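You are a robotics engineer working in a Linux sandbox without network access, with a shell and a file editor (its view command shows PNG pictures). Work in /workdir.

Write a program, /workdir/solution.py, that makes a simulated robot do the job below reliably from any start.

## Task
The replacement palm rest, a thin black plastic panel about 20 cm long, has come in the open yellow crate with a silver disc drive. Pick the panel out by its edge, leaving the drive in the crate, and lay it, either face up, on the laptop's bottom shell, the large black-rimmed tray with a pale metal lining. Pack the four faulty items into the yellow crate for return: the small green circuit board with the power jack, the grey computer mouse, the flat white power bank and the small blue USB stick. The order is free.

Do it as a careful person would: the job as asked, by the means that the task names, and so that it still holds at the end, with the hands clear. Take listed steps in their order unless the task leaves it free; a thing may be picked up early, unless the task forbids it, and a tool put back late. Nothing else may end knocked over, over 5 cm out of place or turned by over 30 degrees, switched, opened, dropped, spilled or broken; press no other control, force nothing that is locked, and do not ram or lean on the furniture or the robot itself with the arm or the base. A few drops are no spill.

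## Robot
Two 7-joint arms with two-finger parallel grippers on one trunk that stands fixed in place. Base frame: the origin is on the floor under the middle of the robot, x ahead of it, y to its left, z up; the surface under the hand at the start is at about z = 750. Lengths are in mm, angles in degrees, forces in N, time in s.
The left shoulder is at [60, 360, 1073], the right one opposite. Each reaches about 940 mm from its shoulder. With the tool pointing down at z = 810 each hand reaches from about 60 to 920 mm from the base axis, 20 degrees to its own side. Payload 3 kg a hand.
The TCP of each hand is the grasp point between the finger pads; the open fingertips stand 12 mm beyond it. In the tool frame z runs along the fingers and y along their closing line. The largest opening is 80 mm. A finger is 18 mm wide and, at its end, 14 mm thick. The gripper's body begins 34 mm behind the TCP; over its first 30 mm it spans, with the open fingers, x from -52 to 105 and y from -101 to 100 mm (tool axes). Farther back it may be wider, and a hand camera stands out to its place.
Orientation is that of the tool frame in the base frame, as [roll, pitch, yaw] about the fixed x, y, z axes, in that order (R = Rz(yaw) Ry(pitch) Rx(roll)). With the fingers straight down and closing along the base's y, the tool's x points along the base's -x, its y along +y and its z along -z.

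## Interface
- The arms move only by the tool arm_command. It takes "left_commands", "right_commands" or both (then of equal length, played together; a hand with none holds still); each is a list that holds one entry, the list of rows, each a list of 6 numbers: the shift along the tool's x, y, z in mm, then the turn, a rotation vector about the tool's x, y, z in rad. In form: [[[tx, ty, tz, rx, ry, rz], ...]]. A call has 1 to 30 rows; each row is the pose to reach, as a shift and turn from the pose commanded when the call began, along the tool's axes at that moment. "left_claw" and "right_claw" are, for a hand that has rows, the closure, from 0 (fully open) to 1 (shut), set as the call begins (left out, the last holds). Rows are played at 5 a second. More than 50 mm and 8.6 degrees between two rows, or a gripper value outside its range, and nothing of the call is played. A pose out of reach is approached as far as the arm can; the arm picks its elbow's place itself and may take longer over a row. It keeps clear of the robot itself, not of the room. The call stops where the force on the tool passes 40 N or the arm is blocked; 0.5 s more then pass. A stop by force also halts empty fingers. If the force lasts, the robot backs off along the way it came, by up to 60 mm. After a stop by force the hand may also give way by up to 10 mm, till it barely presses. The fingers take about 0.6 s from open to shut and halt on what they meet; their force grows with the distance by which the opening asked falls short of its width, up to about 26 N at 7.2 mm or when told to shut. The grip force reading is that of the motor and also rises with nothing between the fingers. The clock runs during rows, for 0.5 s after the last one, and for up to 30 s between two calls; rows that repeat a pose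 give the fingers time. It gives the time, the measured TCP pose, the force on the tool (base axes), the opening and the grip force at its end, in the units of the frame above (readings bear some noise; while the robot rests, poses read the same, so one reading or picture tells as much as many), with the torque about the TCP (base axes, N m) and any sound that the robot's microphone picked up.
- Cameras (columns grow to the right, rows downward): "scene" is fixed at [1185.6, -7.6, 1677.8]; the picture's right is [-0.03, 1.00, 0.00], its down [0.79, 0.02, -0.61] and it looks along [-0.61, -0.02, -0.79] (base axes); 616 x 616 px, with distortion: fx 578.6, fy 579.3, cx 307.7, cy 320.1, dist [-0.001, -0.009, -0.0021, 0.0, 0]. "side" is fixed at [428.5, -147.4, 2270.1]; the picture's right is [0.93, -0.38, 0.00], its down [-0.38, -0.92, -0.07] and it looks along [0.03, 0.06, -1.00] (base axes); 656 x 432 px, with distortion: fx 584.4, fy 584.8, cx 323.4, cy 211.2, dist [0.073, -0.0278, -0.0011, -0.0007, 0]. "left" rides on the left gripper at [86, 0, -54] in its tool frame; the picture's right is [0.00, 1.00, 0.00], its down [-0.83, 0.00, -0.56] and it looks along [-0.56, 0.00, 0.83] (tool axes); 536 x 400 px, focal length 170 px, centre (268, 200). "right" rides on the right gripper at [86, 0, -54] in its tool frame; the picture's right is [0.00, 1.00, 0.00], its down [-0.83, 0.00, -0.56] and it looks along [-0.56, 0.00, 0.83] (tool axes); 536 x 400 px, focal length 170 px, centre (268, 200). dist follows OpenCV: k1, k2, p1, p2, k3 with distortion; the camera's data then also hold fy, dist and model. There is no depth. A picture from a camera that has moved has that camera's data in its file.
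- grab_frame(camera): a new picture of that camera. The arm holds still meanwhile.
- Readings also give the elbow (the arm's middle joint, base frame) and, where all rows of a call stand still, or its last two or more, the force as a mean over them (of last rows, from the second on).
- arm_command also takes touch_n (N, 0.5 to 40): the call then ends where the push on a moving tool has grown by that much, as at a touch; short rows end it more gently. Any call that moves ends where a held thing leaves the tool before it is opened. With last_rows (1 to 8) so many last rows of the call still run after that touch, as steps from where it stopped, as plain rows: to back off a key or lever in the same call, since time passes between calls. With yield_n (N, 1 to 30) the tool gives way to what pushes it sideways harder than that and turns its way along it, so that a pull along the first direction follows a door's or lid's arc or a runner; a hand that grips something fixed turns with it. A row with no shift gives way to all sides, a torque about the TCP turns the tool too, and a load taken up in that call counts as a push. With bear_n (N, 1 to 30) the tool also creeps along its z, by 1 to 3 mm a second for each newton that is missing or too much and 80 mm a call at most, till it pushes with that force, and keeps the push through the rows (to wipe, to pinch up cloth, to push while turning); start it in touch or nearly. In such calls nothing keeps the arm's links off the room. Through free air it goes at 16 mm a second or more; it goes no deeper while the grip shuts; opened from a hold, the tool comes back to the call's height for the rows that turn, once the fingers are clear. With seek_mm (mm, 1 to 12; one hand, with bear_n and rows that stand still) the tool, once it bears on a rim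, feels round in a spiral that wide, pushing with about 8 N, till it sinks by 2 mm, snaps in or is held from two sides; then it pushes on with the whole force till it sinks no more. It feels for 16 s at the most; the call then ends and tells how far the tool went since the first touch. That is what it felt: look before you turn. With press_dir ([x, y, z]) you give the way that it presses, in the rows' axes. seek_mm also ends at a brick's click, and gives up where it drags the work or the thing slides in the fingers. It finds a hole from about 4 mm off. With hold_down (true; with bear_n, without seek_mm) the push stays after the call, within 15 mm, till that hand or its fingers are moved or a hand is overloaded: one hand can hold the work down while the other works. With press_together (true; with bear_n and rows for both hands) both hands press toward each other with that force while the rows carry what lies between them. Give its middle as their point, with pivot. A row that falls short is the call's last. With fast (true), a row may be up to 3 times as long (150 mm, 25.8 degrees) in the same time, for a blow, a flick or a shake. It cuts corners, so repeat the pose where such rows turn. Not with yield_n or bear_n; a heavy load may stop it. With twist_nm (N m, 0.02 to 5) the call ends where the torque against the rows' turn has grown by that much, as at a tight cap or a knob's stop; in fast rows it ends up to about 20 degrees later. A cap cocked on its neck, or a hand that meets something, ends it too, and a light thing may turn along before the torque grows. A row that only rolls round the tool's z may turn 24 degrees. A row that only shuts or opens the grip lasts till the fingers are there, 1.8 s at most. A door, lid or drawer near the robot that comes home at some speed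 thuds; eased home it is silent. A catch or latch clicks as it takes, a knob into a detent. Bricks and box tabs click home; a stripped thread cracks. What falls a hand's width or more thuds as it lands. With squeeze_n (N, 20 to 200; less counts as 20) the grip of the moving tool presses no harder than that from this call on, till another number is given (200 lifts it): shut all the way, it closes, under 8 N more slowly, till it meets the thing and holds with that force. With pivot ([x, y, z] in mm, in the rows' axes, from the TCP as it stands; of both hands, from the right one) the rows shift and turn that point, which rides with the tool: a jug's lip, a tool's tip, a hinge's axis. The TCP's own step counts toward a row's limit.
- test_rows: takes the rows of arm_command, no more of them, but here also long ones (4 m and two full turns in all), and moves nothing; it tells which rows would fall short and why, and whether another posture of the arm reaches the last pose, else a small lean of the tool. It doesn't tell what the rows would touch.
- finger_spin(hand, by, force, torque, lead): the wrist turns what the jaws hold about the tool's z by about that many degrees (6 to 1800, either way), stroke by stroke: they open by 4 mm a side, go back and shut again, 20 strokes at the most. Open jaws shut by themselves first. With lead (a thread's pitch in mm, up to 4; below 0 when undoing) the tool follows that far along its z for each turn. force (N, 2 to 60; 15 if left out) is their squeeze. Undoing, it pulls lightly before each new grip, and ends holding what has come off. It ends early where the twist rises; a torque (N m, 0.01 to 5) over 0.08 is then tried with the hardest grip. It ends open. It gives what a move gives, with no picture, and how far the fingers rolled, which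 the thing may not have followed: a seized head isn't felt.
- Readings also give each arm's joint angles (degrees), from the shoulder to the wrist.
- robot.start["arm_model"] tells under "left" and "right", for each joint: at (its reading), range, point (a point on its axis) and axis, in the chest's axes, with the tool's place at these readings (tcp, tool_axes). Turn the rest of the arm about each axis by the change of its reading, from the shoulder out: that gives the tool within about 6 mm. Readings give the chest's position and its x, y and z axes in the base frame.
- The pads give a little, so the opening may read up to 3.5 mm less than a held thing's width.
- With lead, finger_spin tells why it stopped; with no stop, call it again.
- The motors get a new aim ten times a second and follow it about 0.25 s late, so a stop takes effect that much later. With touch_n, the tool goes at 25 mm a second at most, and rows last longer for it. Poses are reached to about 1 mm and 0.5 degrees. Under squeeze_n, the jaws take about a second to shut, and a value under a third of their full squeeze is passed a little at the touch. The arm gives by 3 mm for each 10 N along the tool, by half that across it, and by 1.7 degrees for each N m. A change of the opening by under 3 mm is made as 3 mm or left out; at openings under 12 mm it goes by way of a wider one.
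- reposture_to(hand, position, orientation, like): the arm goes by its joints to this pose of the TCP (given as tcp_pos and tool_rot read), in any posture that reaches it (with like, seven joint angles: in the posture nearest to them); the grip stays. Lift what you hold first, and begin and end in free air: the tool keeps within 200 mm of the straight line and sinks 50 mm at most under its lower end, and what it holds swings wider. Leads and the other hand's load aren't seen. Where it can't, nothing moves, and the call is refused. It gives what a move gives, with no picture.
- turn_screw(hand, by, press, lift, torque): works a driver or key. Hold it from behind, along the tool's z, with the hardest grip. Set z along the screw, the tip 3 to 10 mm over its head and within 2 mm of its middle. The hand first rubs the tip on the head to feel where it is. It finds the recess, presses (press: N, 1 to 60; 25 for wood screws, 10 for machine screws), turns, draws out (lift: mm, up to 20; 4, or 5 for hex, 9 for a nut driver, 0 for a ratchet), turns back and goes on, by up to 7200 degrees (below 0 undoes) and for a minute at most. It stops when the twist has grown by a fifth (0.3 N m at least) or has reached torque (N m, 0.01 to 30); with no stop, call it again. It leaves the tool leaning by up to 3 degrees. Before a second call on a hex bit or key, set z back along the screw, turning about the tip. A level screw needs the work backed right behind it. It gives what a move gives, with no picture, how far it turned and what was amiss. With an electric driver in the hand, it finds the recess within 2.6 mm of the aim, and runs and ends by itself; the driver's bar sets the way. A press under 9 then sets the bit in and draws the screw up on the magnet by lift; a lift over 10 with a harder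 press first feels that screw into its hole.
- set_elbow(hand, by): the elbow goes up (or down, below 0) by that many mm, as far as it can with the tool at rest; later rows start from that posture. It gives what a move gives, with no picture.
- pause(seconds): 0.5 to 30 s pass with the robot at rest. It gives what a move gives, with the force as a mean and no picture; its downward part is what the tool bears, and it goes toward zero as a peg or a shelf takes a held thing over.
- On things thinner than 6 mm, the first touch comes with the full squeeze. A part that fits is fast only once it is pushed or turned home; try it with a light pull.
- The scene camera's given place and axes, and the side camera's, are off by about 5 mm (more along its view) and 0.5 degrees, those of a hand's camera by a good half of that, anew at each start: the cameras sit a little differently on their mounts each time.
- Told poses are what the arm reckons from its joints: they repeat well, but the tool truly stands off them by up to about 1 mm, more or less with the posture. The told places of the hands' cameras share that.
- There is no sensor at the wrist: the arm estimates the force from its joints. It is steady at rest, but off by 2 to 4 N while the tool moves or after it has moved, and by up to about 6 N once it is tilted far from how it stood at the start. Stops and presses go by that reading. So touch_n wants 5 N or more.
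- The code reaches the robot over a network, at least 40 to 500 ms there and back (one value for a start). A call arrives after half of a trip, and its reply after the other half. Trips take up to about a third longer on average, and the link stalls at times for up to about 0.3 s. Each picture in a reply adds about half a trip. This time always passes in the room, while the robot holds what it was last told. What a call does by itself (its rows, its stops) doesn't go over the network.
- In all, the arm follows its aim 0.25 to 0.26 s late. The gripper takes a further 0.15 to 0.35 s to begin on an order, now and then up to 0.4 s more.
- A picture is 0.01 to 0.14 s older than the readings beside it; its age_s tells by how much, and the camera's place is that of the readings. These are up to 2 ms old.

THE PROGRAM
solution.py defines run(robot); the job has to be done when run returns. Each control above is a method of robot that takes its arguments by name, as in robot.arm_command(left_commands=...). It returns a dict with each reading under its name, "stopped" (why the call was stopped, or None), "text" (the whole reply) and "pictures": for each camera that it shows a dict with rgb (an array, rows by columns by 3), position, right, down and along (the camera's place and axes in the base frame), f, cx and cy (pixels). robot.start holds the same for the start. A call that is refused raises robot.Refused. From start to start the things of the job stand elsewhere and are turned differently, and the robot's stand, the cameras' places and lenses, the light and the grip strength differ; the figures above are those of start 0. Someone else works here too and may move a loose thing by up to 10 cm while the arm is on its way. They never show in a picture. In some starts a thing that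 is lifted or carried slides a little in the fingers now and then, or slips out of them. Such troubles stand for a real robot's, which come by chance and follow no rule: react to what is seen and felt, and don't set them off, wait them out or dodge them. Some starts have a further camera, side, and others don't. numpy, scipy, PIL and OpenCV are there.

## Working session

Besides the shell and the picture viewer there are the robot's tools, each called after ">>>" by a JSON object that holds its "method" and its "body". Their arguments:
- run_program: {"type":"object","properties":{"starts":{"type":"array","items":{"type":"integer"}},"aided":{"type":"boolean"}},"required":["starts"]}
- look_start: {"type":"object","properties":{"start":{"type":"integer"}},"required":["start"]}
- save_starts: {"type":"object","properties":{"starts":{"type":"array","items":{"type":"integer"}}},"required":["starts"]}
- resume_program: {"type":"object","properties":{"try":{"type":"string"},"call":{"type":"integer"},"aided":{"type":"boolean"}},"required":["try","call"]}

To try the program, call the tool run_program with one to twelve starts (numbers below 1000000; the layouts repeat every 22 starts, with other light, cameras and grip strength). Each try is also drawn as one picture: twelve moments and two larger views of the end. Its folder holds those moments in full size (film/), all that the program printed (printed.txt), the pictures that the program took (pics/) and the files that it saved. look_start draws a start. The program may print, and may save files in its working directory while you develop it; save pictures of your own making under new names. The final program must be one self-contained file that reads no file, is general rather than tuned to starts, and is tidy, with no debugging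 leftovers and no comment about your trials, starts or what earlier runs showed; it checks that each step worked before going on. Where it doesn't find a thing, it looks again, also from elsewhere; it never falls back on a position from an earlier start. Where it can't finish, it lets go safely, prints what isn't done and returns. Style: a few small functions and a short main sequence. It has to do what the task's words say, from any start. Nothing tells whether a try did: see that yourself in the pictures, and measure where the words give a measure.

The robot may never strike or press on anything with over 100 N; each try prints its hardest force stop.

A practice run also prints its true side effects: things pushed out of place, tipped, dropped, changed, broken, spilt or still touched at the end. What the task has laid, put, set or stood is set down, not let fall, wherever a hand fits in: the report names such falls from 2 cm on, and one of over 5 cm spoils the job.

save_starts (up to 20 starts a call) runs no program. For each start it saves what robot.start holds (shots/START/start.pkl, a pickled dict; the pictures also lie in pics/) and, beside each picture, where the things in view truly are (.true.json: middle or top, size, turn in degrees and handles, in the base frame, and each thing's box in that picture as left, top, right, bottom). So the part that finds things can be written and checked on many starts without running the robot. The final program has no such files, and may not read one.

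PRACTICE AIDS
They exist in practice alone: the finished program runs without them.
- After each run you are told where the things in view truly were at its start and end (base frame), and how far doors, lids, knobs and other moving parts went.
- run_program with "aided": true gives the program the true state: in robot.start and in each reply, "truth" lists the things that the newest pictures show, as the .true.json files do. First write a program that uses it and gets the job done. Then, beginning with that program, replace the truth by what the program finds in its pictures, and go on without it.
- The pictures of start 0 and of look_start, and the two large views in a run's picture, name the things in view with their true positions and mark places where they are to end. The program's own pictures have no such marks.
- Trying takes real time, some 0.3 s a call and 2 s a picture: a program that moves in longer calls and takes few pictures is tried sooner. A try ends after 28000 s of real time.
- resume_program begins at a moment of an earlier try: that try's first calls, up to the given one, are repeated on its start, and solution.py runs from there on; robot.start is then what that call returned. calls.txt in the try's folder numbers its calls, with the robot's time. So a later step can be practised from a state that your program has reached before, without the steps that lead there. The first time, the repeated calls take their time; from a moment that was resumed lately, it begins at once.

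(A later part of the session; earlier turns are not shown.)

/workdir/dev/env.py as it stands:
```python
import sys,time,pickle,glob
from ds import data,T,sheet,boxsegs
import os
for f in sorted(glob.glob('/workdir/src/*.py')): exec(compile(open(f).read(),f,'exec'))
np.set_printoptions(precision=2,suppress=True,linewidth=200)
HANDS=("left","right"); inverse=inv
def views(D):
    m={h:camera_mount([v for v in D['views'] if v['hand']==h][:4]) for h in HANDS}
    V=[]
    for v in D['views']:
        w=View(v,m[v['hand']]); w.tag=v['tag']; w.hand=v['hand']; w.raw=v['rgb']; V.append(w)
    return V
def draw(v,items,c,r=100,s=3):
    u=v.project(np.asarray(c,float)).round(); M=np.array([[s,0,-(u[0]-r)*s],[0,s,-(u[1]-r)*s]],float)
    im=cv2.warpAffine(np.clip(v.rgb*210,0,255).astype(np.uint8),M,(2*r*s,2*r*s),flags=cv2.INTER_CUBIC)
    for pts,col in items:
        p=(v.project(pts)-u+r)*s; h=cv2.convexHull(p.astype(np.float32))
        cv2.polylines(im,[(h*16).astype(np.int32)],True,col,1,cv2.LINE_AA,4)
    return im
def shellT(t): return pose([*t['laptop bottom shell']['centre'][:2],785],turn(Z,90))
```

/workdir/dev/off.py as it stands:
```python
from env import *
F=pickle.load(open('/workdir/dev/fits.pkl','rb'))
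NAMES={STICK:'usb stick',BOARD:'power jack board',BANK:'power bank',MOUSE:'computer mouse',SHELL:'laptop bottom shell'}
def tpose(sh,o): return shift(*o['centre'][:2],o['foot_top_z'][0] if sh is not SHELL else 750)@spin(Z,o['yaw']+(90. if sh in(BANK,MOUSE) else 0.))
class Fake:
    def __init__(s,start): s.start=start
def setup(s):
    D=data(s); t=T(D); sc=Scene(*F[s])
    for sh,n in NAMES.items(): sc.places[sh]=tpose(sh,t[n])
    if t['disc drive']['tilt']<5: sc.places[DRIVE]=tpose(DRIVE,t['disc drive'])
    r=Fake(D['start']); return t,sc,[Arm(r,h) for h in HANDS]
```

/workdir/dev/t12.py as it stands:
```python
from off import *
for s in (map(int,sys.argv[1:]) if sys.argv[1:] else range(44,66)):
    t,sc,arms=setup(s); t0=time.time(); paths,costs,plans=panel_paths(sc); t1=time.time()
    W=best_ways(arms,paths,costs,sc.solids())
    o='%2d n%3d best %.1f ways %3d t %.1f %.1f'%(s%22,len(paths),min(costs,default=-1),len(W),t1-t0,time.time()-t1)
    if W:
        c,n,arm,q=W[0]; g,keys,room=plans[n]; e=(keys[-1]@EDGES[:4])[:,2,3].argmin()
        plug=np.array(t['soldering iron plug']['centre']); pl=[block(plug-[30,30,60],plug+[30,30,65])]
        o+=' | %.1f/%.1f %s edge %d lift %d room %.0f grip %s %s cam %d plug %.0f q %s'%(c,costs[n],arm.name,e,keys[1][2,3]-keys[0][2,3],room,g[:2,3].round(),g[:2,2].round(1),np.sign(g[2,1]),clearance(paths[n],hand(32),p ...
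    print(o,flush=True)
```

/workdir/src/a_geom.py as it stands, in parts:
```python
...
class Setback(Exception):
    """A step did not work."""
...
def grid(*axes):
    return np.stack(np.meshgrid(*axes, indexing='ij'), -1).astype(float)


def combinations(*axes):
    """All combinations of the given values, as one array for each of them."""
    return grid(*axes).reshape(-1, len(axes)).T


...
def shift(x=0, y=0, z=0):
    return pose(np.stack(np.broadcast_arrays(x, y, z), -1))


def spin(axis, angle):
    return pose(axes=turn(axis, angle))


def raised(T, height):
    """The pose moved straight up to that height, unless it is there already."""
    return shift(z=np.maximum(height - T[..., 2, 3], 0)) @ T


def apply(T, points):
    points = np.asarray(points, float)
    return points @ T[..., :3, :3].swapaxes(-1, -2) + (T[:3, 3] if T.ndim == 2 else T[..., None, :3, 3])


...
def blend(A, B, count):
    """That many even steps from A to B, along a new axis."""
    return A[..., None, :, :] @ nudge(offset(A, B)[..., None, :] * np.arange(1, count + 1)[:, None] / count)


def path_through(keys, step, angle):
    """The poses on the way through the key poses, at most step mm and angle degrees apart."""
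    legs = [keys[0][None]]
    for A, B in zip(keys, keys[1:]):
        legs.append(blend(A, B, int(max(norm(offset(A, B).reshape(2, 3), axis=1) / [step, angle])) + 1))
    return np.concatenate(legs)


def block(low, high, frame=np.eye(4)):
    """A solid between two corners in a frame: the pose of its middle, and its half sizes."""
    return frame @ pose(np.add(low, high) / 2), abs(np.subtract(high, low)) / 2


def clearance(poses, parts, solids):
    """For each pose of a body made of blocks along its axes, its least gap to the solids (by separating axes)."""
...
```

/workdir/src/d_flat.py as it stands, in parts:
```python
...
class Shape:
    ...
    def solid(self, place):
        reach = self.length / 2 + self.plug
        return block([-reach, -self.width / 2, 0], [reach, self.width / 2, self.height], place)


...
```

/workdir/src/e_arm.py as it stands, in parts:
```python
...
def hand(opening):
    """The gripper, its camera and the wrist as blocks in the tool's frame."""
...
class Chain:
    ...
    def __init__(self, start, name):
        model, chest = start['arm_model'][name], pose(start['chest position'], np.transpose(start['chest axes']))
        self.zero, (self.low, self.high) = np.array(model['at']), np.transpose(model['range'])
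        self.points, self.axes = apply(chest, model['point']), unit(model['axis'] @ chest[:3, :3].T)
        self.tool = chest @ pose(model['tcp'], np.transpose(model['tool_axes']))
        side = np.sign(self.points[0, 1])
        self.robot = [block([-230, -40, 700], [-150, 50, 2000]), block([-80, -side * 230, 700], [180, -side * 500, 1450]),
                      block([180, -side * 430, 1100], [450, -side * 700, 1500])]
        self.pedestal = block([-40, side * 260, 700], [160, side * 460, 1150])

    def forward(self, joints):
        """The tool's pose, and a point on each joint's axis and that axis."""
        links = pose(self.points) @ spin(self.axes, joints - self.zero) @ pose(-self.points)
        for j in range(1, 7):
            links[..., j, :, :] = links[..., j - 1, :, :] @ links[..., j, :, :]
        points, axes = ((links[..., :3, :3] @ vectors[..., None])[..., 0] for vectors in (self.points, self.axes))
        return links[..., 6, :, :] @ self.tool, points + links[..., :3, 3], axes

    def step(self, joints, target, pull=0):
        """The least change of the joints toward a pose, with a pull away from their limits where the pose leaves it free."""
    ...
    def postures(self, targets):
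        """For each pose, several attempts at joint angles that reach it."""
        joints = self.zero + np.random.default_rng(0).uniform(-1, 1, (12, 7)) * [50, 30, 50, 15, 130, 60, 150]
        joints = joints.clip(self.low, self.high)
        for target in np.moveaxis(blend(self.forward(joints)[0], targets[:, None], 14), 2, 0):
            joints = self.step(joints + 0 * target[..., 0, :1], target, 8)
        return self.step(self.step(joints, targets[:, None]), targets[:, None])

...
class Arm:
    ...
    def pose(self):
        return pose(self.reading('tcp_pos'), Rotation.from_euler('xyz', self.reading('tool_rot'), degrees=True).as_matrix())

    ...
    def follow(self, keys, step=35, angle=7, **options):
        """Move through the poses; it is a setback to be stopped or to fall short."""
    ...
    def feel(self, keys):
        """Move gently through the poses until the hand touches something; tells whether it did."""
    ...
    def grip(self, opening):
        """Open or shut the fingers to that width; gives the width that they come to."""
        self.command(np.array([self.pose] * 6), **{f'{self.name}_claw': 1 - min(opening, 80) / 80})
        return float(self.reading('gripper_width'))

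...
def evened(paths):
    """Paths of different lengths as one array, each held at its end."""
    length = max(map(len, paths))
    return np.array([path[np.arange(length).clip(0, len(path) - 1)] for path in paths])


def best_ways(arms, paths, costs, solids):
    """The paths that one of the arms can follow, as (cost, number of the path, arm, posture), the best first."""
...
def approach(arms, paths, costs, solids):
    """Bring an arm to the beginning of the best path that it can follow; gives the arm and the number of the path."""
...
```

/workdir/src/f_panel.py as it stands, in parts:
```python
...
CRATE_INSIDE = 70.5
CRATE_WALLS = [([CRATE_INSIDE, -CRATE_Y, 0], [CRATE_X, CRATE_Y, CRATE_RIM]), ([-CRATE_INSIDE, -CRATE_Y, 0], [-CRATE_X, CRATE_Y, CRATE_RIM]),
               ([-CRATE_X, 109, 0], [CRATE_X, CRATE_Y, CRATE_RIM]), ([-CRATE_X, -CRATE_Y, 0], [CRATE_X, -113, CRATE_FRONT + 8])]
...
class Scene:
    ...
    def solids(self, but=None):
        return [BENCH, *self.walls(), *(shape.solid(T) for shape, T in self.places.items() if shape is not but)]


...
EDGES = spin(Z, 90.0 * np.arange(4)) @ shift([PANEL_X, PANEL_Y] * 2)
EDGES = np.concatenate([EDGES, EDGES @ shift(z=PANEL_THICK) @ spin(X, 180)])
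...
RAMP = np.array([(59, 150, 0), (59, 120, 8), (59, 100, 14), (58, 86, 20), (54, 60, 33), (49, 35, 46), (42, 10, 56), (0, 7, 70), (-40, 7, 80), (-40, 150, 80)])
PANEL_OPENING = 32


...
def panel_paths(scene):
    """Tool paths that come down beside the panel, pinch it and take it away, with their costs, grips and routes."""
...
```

```bash
cd /workdir/dev && cat > t13.py <<'E'
from off import *
from collections import Counter
for s in map(int,sys.argv[1:]):
    t,sc,arms=setup(s); paths,costs,plans=panel_paths(sc); print('layout',s%22)
    groups={}
    for n in np.argsort(costs):
        g,keys,room=plans[n]; e=(keys[-1]@EDGES[:4])[:,2,3].argmin(); ge=apply(inv(EDGES[:4]),g[None,:3,3])[:,0,0].argmax()
        sw=Rotation.from_matrix(keys[3][:3,:3]@keys[0][:3,:3].T).as_rotvec(degrees=True)[2]
        groups.setdefault((int(ge),int(e),int(sw),int(np.sign(g[2,1]))),[]).append(n)
    for k,ns in sorted(groups.items()):
        o='  grip edge %d low %d swing %4d cam %2d n %3d cost %.0f'%(*k,len(ns),costs[ns[0]])
        ns=ns[::max(1,len(ns)//12)]; P=evened([paths[n] for n in ns])
        for arm in arms:
            ch=arm.chain; q=ch.postures(P[:,0]); q=q.reshape(-1,7); PP=np.repeat(P,12,0); tr=[]; q0=q
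            for T_ in PP.swapaxes(0,1): q=ch.step(ch.step(q,T_),T_); tr.append(q)
            tr=np.stack(tr,1); tools,pts,_=ch.forward(tr); err=abs(tools-PP).max((1,2,3))
            m=np.minimum(tr-ch.low,ch.high-tr).min(1); sco=m.min(1)-err.clip(0,99); b=sco.argmax()
            lk=clearance(pose(pts[b,:,4]),LINK,sc.solids()).min()
            o+=' | %s m %3.0f j%d err %3.0f link %3.0f min %s'%(arm.name[0],m[b].min(),m[b].argmin()+1,err[b],lk,tr[b].min(0)[[3,5]].round())
        print(o)
E
python t13.py 50 57 61 62 51 53
```

```text
layout 6
  grip edge 1 low 3 swing   -9 cam -1 n   8 cost 20 | l m   0 j2 err  90 link  50 min [129. -33.] | r m  16 j2 err   0 link  50 min [30. 50.]
  grip edge 1 low 3 swing   -9 cam  1 n   8 cost 20 | l m   0 j5 err  27 link  50 min [155.  18.] | r m  47 j2 err   0 link  50 min [86. 62.]
  grip edge 1 low 3 swing  170 cam -1 n  11 cost 24 | l m   0 j1 err 437 link -19 min [  6. -33.] | r m   0 j2 err  98 link  50 min [81. 10.]
  grip edge 1 low 3 swing  170 cam  1 n  11 cost 24 | l m   0 j2 err 491 link  19 min [ 6. 26.] | r m   0 j1 err 607 link  -4 min [112. -33.]
  grip edge 2 low 0 swing  -99 cam -1 n  49 cost 26 | l m   0 j2 err  29 link  21 min [116. -22.] | r m   0 j2 err  70 link  50 min [ 71. -33.]
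  grip edge 2 low 0 swing  -99 cam  1 n  48 cost 26 | l m   0 j2 err  57 link  40 min [116. -33.] | r m   0 j4 err  63 link  50 min [25. 28.]
  grip edge 2 low 0 swing   80 cam -1 n  70 cost 21 | l m  19 j4 err   0 link  50 min [61. 50.] | r m   0 j2 err  54 link  22 min [102.  -7.]
  grip edge 2 low 0 swing   80 cam  1 n  66 cost 21 | l m  20 j2 err   0 link  50 min [38. 48.] | r m   0 j2 err  99 link  10 min [124. -33.]
  grip edge 2 low 3 swing   -9 cam -1 n   6 cost 18 | l m   0 j2 err  83 link  50 min [132. -33.] | r m  20 j7 err   0 link  50 min [41. 50.]
  grip edge 2 low 3 swing   -9 cam  1 n   6 cost 18 | l m   0 j2 err  69 link  50 min [164.  26.] | r m  42 j2 err   0 link  50 min [76. 57.]
  grip edge 2 low 3 swing  170 cam -1 n   9 cost 22 | l m   0 j2 err 335 link -22 min [  6. -33.] | r m   0 j2 err 279 link  50 min [ 80. -33.]
  grip edge 2 low 3 swing  170 cam  1 n   9 cost 22 | l m   0 j2 err 510 link  39 min [ 6. 25.] | r m   0 j1 err 611 link  -6 min [111. -33.]
  grip edge 3 low 0 swing  -99 cam -1 n   7 cost 31 | l m   0 j4 err  69 link  50 min [ 84. -13.] | r m   0 j2 err  78 link  50 min [ 73. -33.]
  grip edge 3 low 0 swing  -99 cam  1 n   7 cost 31 | l m   0 j4 err  31 link  50 min [ 90. -13.] | r m   0 j4 err  83 link  50 min [50. 20.]
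  grip edge 3 low 0 swing   80 cam -1 n   9 cost 27 | l m  26 j2 err 195 link  50 min [35. 95.] | r m   0 j2 err  81 link  50 min [ 87. -33.]
  grip edge 3 low 0 swing   80 cam  1 n   9 cost 27 | l m  26 j2 err 184 link  50 min [35. 96.] | r m   0 j1 err 617 link -19 min [110. -33.]
layout 13
  grip edge 2 low 0 swing  -61 cam -1 n  43 cost 24 | l m   2 j7 err   0 link  50 min [51. 97.] | r m  11 j4 err   0 link  50 min [82. 64.]
  grip edge 2 low 0 swing  -61 cam  1 n  38 cost 24 | l m  13 j4 err   0 link  50 min [54. 69.] | r m   0 j4 err  36 link  50 min [95. 43.]
  grip edge 2 low 0 swing  118 cam -1 n  66 cost 21 | l m   9 j2 err  76 link  50 min [29. 50.] | r m   0 j2 err  81 link  50 min [132.   8.]
  grip edge 2 low 0 swing  118 cam  1 n  54 cost 21 | l m  26 j2 err 201 link  50 min [40. 78.] | r m   0 j1 err 628 link  18 min [120. -33.]
  grip edge 3 low 0 swing  -61 cam -1 n   6 cost 31 | l m   0 j7 err   0 link  50 min [70. 57.] | r m   0 j1 err 607 link -27 min [120. -33.]
  grip edge 3 low 0 swing  -61 cam  1 n   6 cost 31 | l m   8 j4 err   0 link  50 min [70. 57.] | r m   0 j2 err 228 link  -5 min [ 96. -33.]
  grip edge 3 low 0 swing  118 cam -1 n   9 cost 29 | l m  25 j2 err 222 link  50 min [33. 84.] | r m   0 j1 err 631 link -36 min [ 77. -33.]
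  grip edge 3 low 0 swing  118 cam  1 n   9 cost 29 | l m  23 j4 err 230 link  50 min [29. 84.] | r m   0 j1 err 580 link  -5 min [116. -33.]
layout 17
  grip edge 2 low 0 swing -153 cam -1 n  30 cost 29 | l m   0 j2 err  99 link  38 min [ 81. -32.] | r m   0 j4 err   5 link  50 min [37. 66.]
  grip edge 2 low 0 swing -153 cam  1 n  27 cost 29 | l m   0 j4 err  42 link  50 min [ 48. -33.] | r m   0 j2 err  31 link  50 min [ 6. 48.]
  grip edge 2 low 0 swing   26 cam -1 n  87 cost 17 | l m  46 j2 err   0 link  50 min [97. 63.] | r m   0 j4 err  21 link  50 min [155.  18.]
  grip edge 2 low 0 swing   26 cam  1 n  78 cost 17 | l m  52 j2 err   0 link  50 min [95. 59.] | r m   0 j4 err  66 link  50 min [152. -10.]
  grip edge 3 low 0 swing -153 cam -1 n   3 cost 38 | l m   0 j2 err 239 link  50 min [90. -1.] | r m   0 j1 err 370 link  50 min [ 49. -33.]
  grip edge 3 low 0 swing -153 cam  1 n   3 cost 38 | l m   0 j4 err  42 link  50 min [ 47. -33.] | r m   0 j1 err 519 link -118 min [  6. -33.]
  grip edge 3 low 0 swing   26 cam -1 n   9 cost 26 | l m  30 j2 err   0 link  50 min [56. 95.] | r m   0 j1 err 370 link  50 min [134. -33.]
  grip edge 3 low 0 swing   26 cam  1 n   9 cost 26 | l m  31 j2 err   0 link  50 min [56. 93.] | r m   0 j1 err 519 link  50 min [129. -33.]
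layout 18
  grip edge 1 low 3 swing  -27 cam -1 n   8 cost 19 | l m   0 j4 err   0 link  50 min [134.  10.] | r m  19 j2 err   0 link  50 min [59. 43.]
  grip edge 1 low 3 swing  -27 cam  1 n   8 cost 19 | l m   0 j7 err   3 link  50 min [134.   9.] | r m  30 j2 err   0 link  50 min [55. 67.]
  grip edge 1 low 3 swing  152 cam -1 n  12 cost 19 | l m   0 j2 err 430 link  50 min [21. 58.] | r m   0 j2 err 179 link  43 min [ 23. -33.]
  grip edge 1 low 3 swing  152 cam  1 n  12 cost 19 | l m   0 j2 err 430 link  50 min [21. 46.] | r m   0 j1 err 491 link   4 min [ 99. -33.]
  grip edge 2 low 0 swing -117 cam -1 n  45 cost 26 | l m   0 j2 err  69 link  33 min [ 97. -33.] | r m   8 j4 err  88 link  50 min [29. 66.]
  grip edge 2 low 0 swing -117 cam  1 n  44 cost 26 | l m   0 j5 err  43 link  28 min [ 99. -31.] | r m  13 j4 err 187 link  50 min [30. 55.]
  grip edge 2 low 0 swing   62 cam -1 n  72 cost 21 | l m  30 j4 err   0 link  50 min [66. 43.] | r m   0 j3 err  62 link  50 min [101. -33.]
  grip edge 2 low 0 swing   62 cam  1 n  69 cost 21 | l m  28 j2 err   0 link  50 min [52. 50.] | r m   0 j1 err 514 link  -9 min [122. -33.]
  grip edge 2 low 3 swing  -27 cam -1 n   6 cost 18 | l m   0 j4 err  27 link  50 min [142.  -3.] | r m  19 j2 err   0 link  50 min [62. 43.]
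  grip edge 2 low 3 swing  -27 cam  1 n   6 cost 18 | l m   0 j4 err  27 link  50 min [142.  -3.] | r m  32 j2 err   0 link  50 min [58. 67.]
  grip edge 2 low 3 swing  152 cam -1 n   9 cost 21 | l m   0 j4 err  98 link  50 min [ 6. 33.] | r m   0 j2 err 245 link  50 min [100.  42.]
  grip edge 2 low 3 swing  152 cam  1 n   9 cost 21 | l m   0 j2 err 305 link  50 min [ 6. 30.] | r m   0 j1 err 576 link   3 min [115. -33.]
  grip edge 3 low 0 swing -117 cam -1 n   6 cost 32 | l m   0 j2 err  79 link  50 min [73. 43.] | r m   0 j1 err 600 link -15 min [ 54. -33.]
  grip edge 3 low 0 swing -117 cam  1 n   6 cost 32 | l m   0 j5 err  43 link  28 min [ 98. -31.] | r m   0 j1 err 471 link  -0 min [  6. -33.]
  grip edge 3 low 0 swing   62 cam -1 n   9 cost 27 | l m  24 j2 err 217 link  50 min [ 45. 122.] | r m   0 j1 err 578 link -15 min [151. -33.]
  grip edge 3 low 0 swing   62 cam  1 n   9 cost 27 | l m  24 j2 err 375 link  50 min [ 45. 121.] | r m   0 j1 err 572 link  -0 min [113. -33.]
layout 7
  grip edge 0 low 3 swing  -92 cam -1 n  63 cost 12 | l m   9 j4 err  14 link  50 min [25. 54.] | r m   8 j7 err   0 link  50 min [47. 49.]
  grip edge 0 low 3 swing  -92 cam  1 n  63 cost 12 | l m   0 j7 err  20 link  50 min [12. 46.] | r m  18 j4 err   0 link  50 min [66. 56.]
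  grip edge 0 low 3 swing   87 cam -1 n  62 cost 15 | l m   3 j4 err   0 link  50 min [75. 50.] | r m  10 j4 err   0 link  50 min [46. 83.]
  grip edge 0 low 3 swing   87 cam  1 n  62 cost 15 | l m   0 j5 err   9 link  50 min [86.  9.] | r m  33 j2 err   0 link  50 min [ 63. 123.]
  grip edge 1 low 3 swing  -92 cam -1 n 294 cost 8 | l m   7 j4 err  12 link  50 min [17. 52.] | r m  15 j1 err   5 link  50 min [44. 64.]
  grip edge 1 low 3 swing  -92 cam  1 n 291 cost 8 | l m   0 j7 err  11 link  50 min [28. 62.] | r m  36 j6 err   0 link  50 min [73. 73.]
  grip edge 1 low 3 swing   87 cam -1 n 294 cost 8 | l m   0 j2 err  20 link  50 min [129.  40.] | r m   7 j4 err   0 link  50 min [ 42. 101.]
  grip edge 1 low 3 swing   87 cam  1 n 291 cost 8 | l m   0 j5 err  72 link  50 min [108.  -6.] | r m  11 j4 err   1 link  50 min [28. 44.]
  grip edge 2 low 0 swing   -2 cam -1 n   6 cost 20 | l m  26 j4 err   0 link  50 min [129.  54.] | r m   7 j4 err   0 link  50 min [144.  31.]
  grip edge 2 low 0 swing   -2 cam  1 n   9 cost 20 | l m  34 j4 err   0 link  50 min [124.  61.] | r m   8 j4 err   0 link  50 min [144.  68.]
  grip edge 2 low 0 swing  177 cam -1 n   2 cost 33 | l m  10 j6 err 345 link  50 min [24. 44.] | r m   0 j2 err 223 link  50 min [ 94. -33.]
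  grip edge 2 low 0 swing  177 cam  1 n   3 cost 33 | l m   2 j7 err 333 link  50 min [ 9. 44.] | r m   0 j1 err 415 link   5 min [126. -33.]
  grip edge 2 low 3 swing  -92 cam -1 n   9 cost 20 | l m   0 j2 err 237 link -15 min [117.  -8.] | r m  14 j2 err   0 link  50 min [68. 83.]
  grip edge 2 low 3 swing  -92 cam  1 n   9 cost 20 | l m   0 j2 err  52 link  29 min [113.  -1.] | r m  38 j6 err   0 link  50 min [69. 89.]
  grip edge 2 low 3 swing   87 cam -1 n   9 cost 20 | l m   0 j4 err  20 link  50 min [58.  7.] | r m   0 j1 err 434 link   8 min [117. -33.]
  grip edge 2 low 3 swing   87 cam  1 n   9 cost 20 | l m   0 j4 err  56 link  50 min [58. 18.] | r m   0 j2 err 426 link  19 min [124. -33.]
layout 9
  grip edge 0 low 3 swing  -87 cam -1 n  63 cost 12 | l m  25 j2 err 517 link  50 min [ 36. 116.] | r m   7 j2 err 146 link  50 min [27. 70.]
  grip edge 0 low 3 swing  -87 cam  1 n  63 cost 12 | l m   0 j7 err 189 link  50 min [22. 69.] | r m  20 j2 err 294 link  50 min [30. 52.]
  grip edge 0 low 3 swing   92 cam -1 n  58 cost 16 | l m   7 j5 err   0 link  50 min [35. 48.] | r m   7 j4 err  11 link  50 min [25.  7.]
  grip edge 0 low 3 swing   92 cam  1 n  58 cost 16 | l m   0 j5 err  16 link  50 min [ 31. -12.] | r m   0 j7 err  11 link  50 min [25.  7.]
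  grip edge 1 low 3 swing  -87 cam -1 n 270 cost 8 | l m   0 j5 err  16 link  50 min [75. 37.] | r m  10 j2 err  49 link  50 min [30. 60.]
  grip edge 1 low 3 swing  -87 cam  1 n 269 cost 8 | l m   0 j7 err   1 link  50 min [51. 45.] | r m  25 j2 err 186 link  50 min [43. 70.]
  grip edge 1 low 3 swing   92 cam -1 n 222 cost 10 | l m   0 j5 err   6 link  50 min [ 65. -12.] | r m   4 j4 err   5 link  50 min [30.  8.]
  grip edge 1 low 3 swing   92 cam  1 n 222 cost 10 | l m   0 j5 err  38 link  50 min [59. 39.] | r m   0 j7 err   5 link  50 min [30.  7.]
  grip edge 2 low 3 swing  -87 cam -1 n   6 cost 20 | l m   3 j4 err   0 link  50 min [63. 40.] | r m   1 j7 err  75 link  50 min [18. 90.]
  grip edge 2 low 3 swing  -87 cam  1 n   6 cost 20 | l m   0 j7 err   0 link  50 min [63. 43.] | r m  14 j6 err 109 link  50 min [21. 78.]
  grip edge 2 low 3 swing   92 cam -1 n   6 cost 20 | l m   0 j5 err  17 link  50 min [24. 38.] | r m   0 j2 err 152 link  50 min [117. -33.]
  grip edge 2 low 3 swing   92 cam  1 n   6 cost 20 | l m   0 j5 err  16 link  50 min [24. 39.] | r m   0 j2 err 211 link  48 min [125.  -0.]
```

```bash
cd /workdir && python - <<'E'
p='/workdir/src/e_arm.py'; s=open(p).read()
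s=s.replace('''        self.robot = [block([-230, -40, 700], [-150, 50, 2000]), block([-80, -side * 230, 700], [180, -side * 500, 1450]),
                      block([180, -side * 430, 1100], [450, -side * 700, 1500])]
        self.pedestal = block([-40, side * 260, 700], [160, side * 460, 1150])
''','''        self.robot = [block([-220, -30, 700], [-160, 40, 2000]), block([-20, -side * 290, 700], [130, -side * 430, 1000]),
                      block([-40, -side * 250, 1000], [160, -side * 470, 1450]), block([160, -side * 430, 1100], [450, -side * 700, 1500])]
        self.pedestal = block([-20, side * 280, 700], [140, side * 440, 1150])
''')
open(p,'w').write(s)
E
cd dev; python t12.py 44 47 48 49 50 51 53 57 61 62 64
```

```text
 0 n374 best 14.1 ways  19 t 1.3 2.1 | 32.8/17.7 left edge 3 lift 120 room 8 grip [-45.  81.] [ 0.2 -1. ] cam -1 plug 50 q None
 3 n1526 best 4.3 ways  22 t 2.1 8.0 | 24.3/18.9 right edge 0 lift 22 room 5 grip [-78.  60.] [ 1. -0.] cam -1 plug 50 q None
 4 n998 best 8.5 ways  16 t 1.8 10.8 | 40.9/21.0 left edge 0 lift 22 room 4 grip [-78.  60.] [1.  0.2] cam 1 plug 50 q None
 5 n1422 best 8.1 ways  45 t 1.9 5.8 | 25.9/11.7 left edge 3 lift 22 room 16 grip [75. 81.] [ 0.2 -1. ] cam -1 plug 50 q None
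 6 n333 best 17.6 ways   6 t 1.3 4.2 | 50.1/22.4 left edge 0 lift 22 room 7 grip [-78. -90.] [ 0.9 -0.3] cam -1 plug 50 q [  63.  -18.   16.  152. -111.   64. -129.]
 7 n1476 best 8.2 ways 187 t 1.8 15.0 | 31.2/16.9 right edge 3 lift 22 room 8 grip [78. 90.] [-1.  0.] cam 1 plug 50 q None
 9 n1249 best 8.2 ways   6 t 2.0 13.3 | 39.8/12.4 left edge 3 lift 70 room 13 grip [-30.  81.] [ 0.5 -0.9] cam -1 plug 50 q None
13 n231 best 21.2 ways   0 t 1.0 2.3
17 n246 best 17.3 ways   2 t 1.1 2.9 | 49.9/24.7 left edge 0 lift 22 room 3 grip [-78. -60.] [ 0.9 -0.3] cam -1 plug 50 q [  36.  -10.   51.  141. -102.   68. -132.]
18 n330 best 18.1 ways   4 t 1.1 3.8 | 53.3/21.9 left edge 0 lift 22 room 7 grip [-78. -90.] [ 0.9 -0.3] cam -1 plug 50 q [  61.   -9.   19.  143. -111.   67. -130.]
20 n1404 best 8.2 ways  10 t 1.9 13.8 | 30.7/20.6 left edge 0 lift 22 room 4 grip [-78.  60.] [1.  0.2] cam 1 plug 50 q None
```

```bash
cd /workdir && python - <<'E'
p='/workdir/src/f_panel.py'; s=open(p).read()
s+='''

def lay_paths(scene, grip):
    """Tool paths that stand the panel's far edge on the shell, then lower its near edge on the open lower finger."""
    far = (EDGES[:4, :3, 0] @ grip[:3, 2]).argmax()
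    depth, paths, costs = 2 * (PANEL_X, PANEL_Y)[far % 2], [], []
    for edge, yaw, aside, tilt in itertools.product((far, far + 4), (0, 90, 180, 270), (0, -40, 40), (30, 40)):
        foot, held = scene.places[SHELL] @ shift(aside, 0, SHELL_FLOOR) @ spin(Z, yaw) @ shift(depth / 2), inv(EDGES[edge]) @ grip
        standing, down = foot @ spin(Y, tilt) @ held, -np.sign(held[2, 1])
        tip = shift(0, 40 * down, 12)
        low = foot @ shift(18 - depth, np.clip(held[1, 3], -50, 50), 25) @ spin(Y, 55 + 90) @ spin(Z, -90 * down)
        release = path_through([standing @ tip, low, foot @ shift(-36) @ inv(foot) @ low], 20, 8) @ inv(tip)
        way_down = blend(raised(standing, CARRY), standing, 10)
        path = np.concatenate([raised(standing, CARRY)[None], way_down, release, blend(release[-1], raised(release[-1], 1000), 5)])
        room = min(clearance(way_down, hand(PANEL_THICK), scene.solids()).min(), clearance(path[11:], hand(80), scene.solids(but=SHELL)).min())
        paths.append(path)
        costs.append(0.06 * abs(aside) + 0.3 * (tilt - 30) + 2 * (yaw % 180 > 0) + (15 - min(room, 15)) if room > 3 else np.inf)
    return paths, costs


def take_panel(arms, scene):
    """Pinch the panel's edge and take it away from the crate and the drive; gives the arm and its grip."""
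    paths, costs, plans = panel_paths(scene)
    arm, n = approach(arms, paths, costs, scene.solids())
    path, (grip, keys, _) = paths[n], plans[n]
    arm.grip(PANEL_OPENING)
    arm.follow([path[7]])
    if arm.feel(path[8:12:3]):
        raise Setback('something is in the way to the panel')
    if not 5 < arm.grip(0) < 16:
        raise Setback('the fingers missed the panel')
    arm.follow(path[12:], 13, 3)
    return arm, grip


def lay_panel(arm, scene, grip):
    paths, costs = lay_paths(scene, grip)
    path = paths[approach([arm], paths, costs, scene.solids())[1]]
    arm.follow([shift(z=35) @ path[10]])
    if not arm.feel([shift(z=-12) @ path[10]]):
        raise Setback('the panel met nothing where the shell should be')
    arm.grip(80)
    arm.follow(path[12:-5], 8, 3)
    arm.follow(path[-1:])
'''
s=s.replace("PANEL_OPENING = 32\n","PANEL_OPENING, SHELL_FLOOR, CARRY = 32, 22, 1170\n")
open(p,'w').write(s)
E
cat > src/g_pack.py <<'E'

# ---------------------------------------------------------------- the faulty items

HOVER = 1020


def level_under(points, solids):
    """The height in the crate of whatever lies under each point."""
    level = np.full(points.shape[:-1], CRATE_FLOOR)
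    for T, half in solids:
        over = np.all(abs(apply(inv(T), points))[..., :2] < half[:2], -1)
        level = np.where(over, np.maximum(level, T[2, 3] + half[2]), level)
    return level


def deepest_poses(opening):
    """Tool poses in the crate's frame with the gripper along it and the camera astride a side wall, each as deep as it goes."""
    wall, across, along, pitch = combinations([0, 180], np.arange(8, 45, 4), np.arange(-66, 7, 8), [0, 8, 16, 24])
    tools, heights = shift(y=along) @ spin(Z, wall) @ shift(-across) @ DOWN @ spin(Y, pitch), np.arange(18, 70, 2)[:, None]
    walls = [(T, half + [3, 2, 0]) for T, half in (block(low, high) for low, high in CRATE_WALLS)]
    floor = ((clearance(shift(z=heights) @ tools, hand(opening), walls) < 0.5) * heights).max(0) + 2
    return (shift(z=floor.clip(18)) @ tools)[floor < 68]


def stow_paths(scene, shape, grips, opening):
    """For each grip, some tool paths from above the crate to where the thing is let go, and their costs."""
    _, half = shape.solid(np.eye(4))
    points = grid([-1, -0.5, 0, 0.5, 1], [-1, 0, 1], [0, 2]).reshape(-1, 3) * half
    tools = deepest_poses(opening)
    places = tools @ inv(grips)[:, None]
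    corners, middles = apply(places, points), apply(places, half * Z)[..., 0, :]
    early = (level_under(corners, scene.packed.values()) - corners[..., 2]).max(-1).clip(0)
    rest = level_under(middles, scene.packed.values())
    fall, room = middles[..., 2] + early - half[2] - rest, CRATE_INSIDE - abs(corners[..., 0]).max(-1)
    tight = half[0] > CRATE_INSIDE - 5
    cost = 0.2 * fall + (fall - 16).clip(0) + 0.2 * rest + (0.06 * middles[..., 1] if half[0] < 40 else -0.03 * middles[..., 1])
    cost += 0.5 * abs(middles[..., 0]) if tight else (12 - room).clip(0)
    cost[room < (-1.5 if tight else 5)] = np.inf
    best = np.concatenate([np.argsort(np.where(side * tools[:, 0, 0] > 0, cost, np.inf))[:, :5] for side in (-1, 1)], 1)
    pick = np.arange(len(grips))[:, None], best
    slope = np.degrees(np.arcsin(places[pick][..., 2, 0]))
    steeper = tight * (np.copysign(np.maximum(abs(slope), 34), slope) - slope)
    entries = places[pick] @ pose(half * Z) @ spin(Y, -steeper) @ pose(-half * Z) @ grips[:, None]
    entries = scene.crate @ shift(z=early[pick] + 6 + 1.2 * abs(steeper)) @ entries
    tops = raised(entries, HOVER)
    paths = np.concatenate([tops[:, :, None], blend(tops, entries, 6), blend(entries, scene.crate @ tools[best], 3)], 2)
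    way_in = clearance(paths[:, :, 3:9], hand(opening), scene.walls()).min(-1)
    return paths, np.where(way_in > 2, cost[pick] + (5 - way_in).clip(0), np.inf)


def pick_paths(scene, shape):
    """Tool paths that come down round the thing, with their costs, and for each the grip and the thing's width in it."""
    paths, costs, plans = [], [], []
    place, (_, half) = scene.places[shape], shape.solid(np.eye(4))
    for quarter, width, length in ((0, shape.width, shape.length), (90, 2 * half[0], shape.width)):
        if width > 70:
            continue
        reach = min(length / 2 - 9, 30)
        yaw, along, pitch = combinations([quarter, quarter + 180], np.linspace(-reach, reach, 1 + 2 * int(reach / 7)), [-12, 0, 15, 30, 45])
        tips = spin(Z, yaw) @ shift(along, 0, 2.5 + 9 * abs(np.sin(np.radians(pitch))))
        aims = DOWN @ spin(Y, pitch) @ shift(z=-12)
        stowing = stow_paths(scene, shape, tips @ aims, min(width + 12, 80))[1].min(1)
        for skew in (0, -15, 15, -30, 30) if width < 45 else (0,):
            tools = place @ tips @ spin(Z, skew) @ aims
            ways = np.concatenate([raised(tools, HOVER)[:, None], blend(raised(tools, HOVER), tools, 8)], 1)
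            parts = hand(min(width + 30, 80))
            room = np.minimum(clearance(ways, parts, scene.solids(but=shape)[1:]).min(1), 3 * clearance(tools, parts, [shape.solid(place)]))
            cost = stowing + 0.12 * abs(pitch) + 0.1 * abs(along) + 0.3 * abs(skew) + 0.08 * quarter + (15 - room).clip(0)
            paths += list(ways)
            costs += list(np.where((room > 3) & (clearance(tools, parts, [BENCH]) > 2), cost, np.inf))
            plans += [(grip, width) for grip in tips @ aims]
    return paths, costs, plans
E
cat > dev/t14.py <<'E'
from off import *
for s in (map(int,sys.argv[1:]) if sys.argv[1:] else range(44,66)):
    t,sc,arms=setup(s)
    if s%22 not in (1,10,15,16,19): sc.places.pop(DRIVE,None); sc.packed[DRIVE]=DRIVE.solid(shift(z=4))
    print('layout',s%22)
    for sh in ITEMS:
        t0=time.time(); paths,costs,plans=pick_paths(sc,sh); t1=time.time()
        arm=arms[0] if sc.places[sh][1,3]>sc.crate[1,3] else arms[1]
        W=best_ways([arm],paths,costs,sc.solids())
        if not W: print('  ',sh.name,'NONE',min(costs)); continue
        c,n,_,q=W[0]; g,w=plans[n]
        P,K=stow_paths(sc,sh,g[None],min(w+12,80)); W2=best_ways([arm],list(P[0]),K[0],sc.solids())
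        o='   %-14s %.1f/%.1f w%d grip x %3.0f pitch %3.0f %s t %.1f %.1f'%(sh.name,c,costs[n],w,(inv(g)[0,3]),np.degrees(np.arcsin(g[2,0])),'R' if q is not None else '',t1-t0,time.time()-t1)
        if W2:
            c2,m,_,q2=W2[0]; L=inv(sc.crate)@P[0,m,-1]; I=L@inv(g)
            o+=' | %.1f/%.1f tool %s pitch %.0f item %s tilt %.0f %s'%(c2,K[0,m],L[:3,3].round(),np.degrees(np.arcsin(L[2,0])),I[:3,3].round(),np.degrees(np.arccos(min(1,I[2,2]))),'R' if q2 is not None else '')
            lv=level_under(apply(I,grid([-1,0,1],[-1,0,1],[0]).reshape(-1,3)*sh.solid(I)[1]),sc.packed.values()).max()
            sc.packed[sh]=sh.solid(shift(*I[:2,3],lv)@spin(Z,np.degrees(np.arctan2(I[1,0],I[0,0]))))
        print(o,flush=True); del sc.places[sh]
E
cd dev; python t14.py 44 45 46 60
```

```text
layout 0Traceback (most recent call last):
  File "/workdir/dev/t14.py", line 7, in <module>
    t0=time.time(); paths,costs,plans=pick_paths(sc,sh); t1=time.time()
                                      ~~~~~~~~~~^^^^^^^
  File "/workdir/src/g_pack.py", line 62, in pick_paths
    stowing = stow_paths(scene, shape, tips @ aims, min(width + 12, 80))[1].min(1)
              ~~~~~~~~~~^^^^^^^^^^^^^^^^^^^^^^^^^^^^^^^^^^^^^^^^^^^^^^^^
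  File "/workdir/src/g_pack.py", line 31, in stow_paths
    corners, middles = apply(places, points), apply(places, half * Z)[..., 0, :]
                                              ~~~~~^^^^^^^^^^^^^^^^^^
  File "/workdir/src/a_geom.py", line 64, in apply
    return points @ T[..., :3, :3].swapaxes(-1, -2) + (T[:3, 3] if T.ndim == 2 else T[..., None, :3, 3])
           ~~~~~~~~~~~~~~~~~~~~~~~~~~~~~~~~~~~~~~~~~^~~~~~~~~~~~~~~~~~~~~~~~~~~~~~~~~~~~~~~~~~~~~~~~~~~~
ValueError: operands could not be broadcast together with shapes (50,612,3) (50,612,1,3) 
```

```bash
cd /workdir && sed -i 's/apply(places, half \* Z)\[..., 0, :\]/(places @ pose(half * Z))[..., :3, 3]/' src/g_pack.py && cd dev && python t14.py 44 45 46 60
```

```text
layout 0
   USB stick      6.5/4.9 w18 grip x  -6 pitch -12  t 0.7 0.3 | 5.6/3.5 tool [-16. -58.  44.] pitch 8 item [-13. -58.  26.] tilt 20 
   circuit board  15.7/8.3 w40 grip x -15 pitch  15  t 0.7 0.4 | 6.8/5.1 tool [-16. -50.  44.] pitch 8 item [ -3. -50.  29.] tilt 7 
   power bank     13.3/12.5 w68 grip x  -8 pitch  15  t 0.5 0.3 | 12.7/10.0 tool [ -8. -34.  52.] pitch -0 item [  0. -34.  37.] tilt 15 
   mouse          21.8/14.6 w60 grip x  -8 pitch  15  t 0.5 0.4 | 12.7/12.0 tool [ 8. -2. 58.] pitch 16 item [ 4. -2. 42.] tilt 1 
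layout 1
   USB stick      10.8/9.9 w18 grip x   3 pitch  30  t 0.6 0.3 | 6.5/5.6 tool [-16. -66.  44.] pitch 8 item [-22. -66.  23.] tilt 22 
   circuit board  19.1/18.2 w60 grip x  -6 pitch  45  t 0.8 0.5 | 4.2/3.4 tool [-28.  -2.  38.] pitch 16 item [-27.  -2.  19.] tilt 29 
   power bank     39.7/17.6 w68 grip x -28 pitch -12 R t 0.5 0.4 | 14.3/13.1 tool [-28.  -2.  44.] pitch 8 item [-3. -2. 18.] tilt 20 
   mouse          31.6/10.7 w60 grip x -28 pitch -12 R t 0.4 0.4 | 16.3/6.3 tool [32. -2. 44.] pitch -0 item [ 4. -2. 21.] tilt 12 
layout 2
   USB stick      6.8/5.8 w18 grip x  -8 pitch  15  t 0.7 0.4 | 5.1/3.3 tool [ 28. -58.  44.] pitch -0 item [ 20. -58.  29.] tilt 15 
   circuit board  12.6/6.8 w40 grip x   6 pitch  15  t 0.8 0.3 | 5.0/4.3 tool [ 16. -50.  44.] pitch 8 item [ 24. -50.  26.] tilt 7 
   power bank NONE inf
   mouse          14.7/12.5 w60 grip x  -8 pitch  15  t 0.5 0.4 | 11.4/10.1 tool [ -8. -42.  58.] pitch 16 item [ -4. -42.  42.] tilt 1 
layout 16
   USB stick      8.3/6.0 w18 grip x  -6 pitch -12  t 0.5 0.3 | 4.7/3.9 tool [-28.  -2.  38.] pitch 16 item [-27.  -2.  19.] tilt 28 
   circuit board  28.2/7.8 w40 grip x  -1 pitch  15 R t 0.6 0.6 | 6.8/6.0 tool [-16.  -2.  44.] pitch 8 item [-17.  -2.  27.] tilt 7 
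   power bank     33.6/13.6 w68 grip x -10 pitch  30 R t 0.4 0.3 | 11.6/9.8 tool [  8. -18.  52.] pitch -0 item [ -2. -18.  38.] tilt 30 
   mouse          12.8/12.0 w60 grip x  -8 pitch  15  t 0.4 0.3 | 10.1/9.4 tool [-8. -2. 58.] pitch 16 item [-4. -2. 42.] tilt 1 
```

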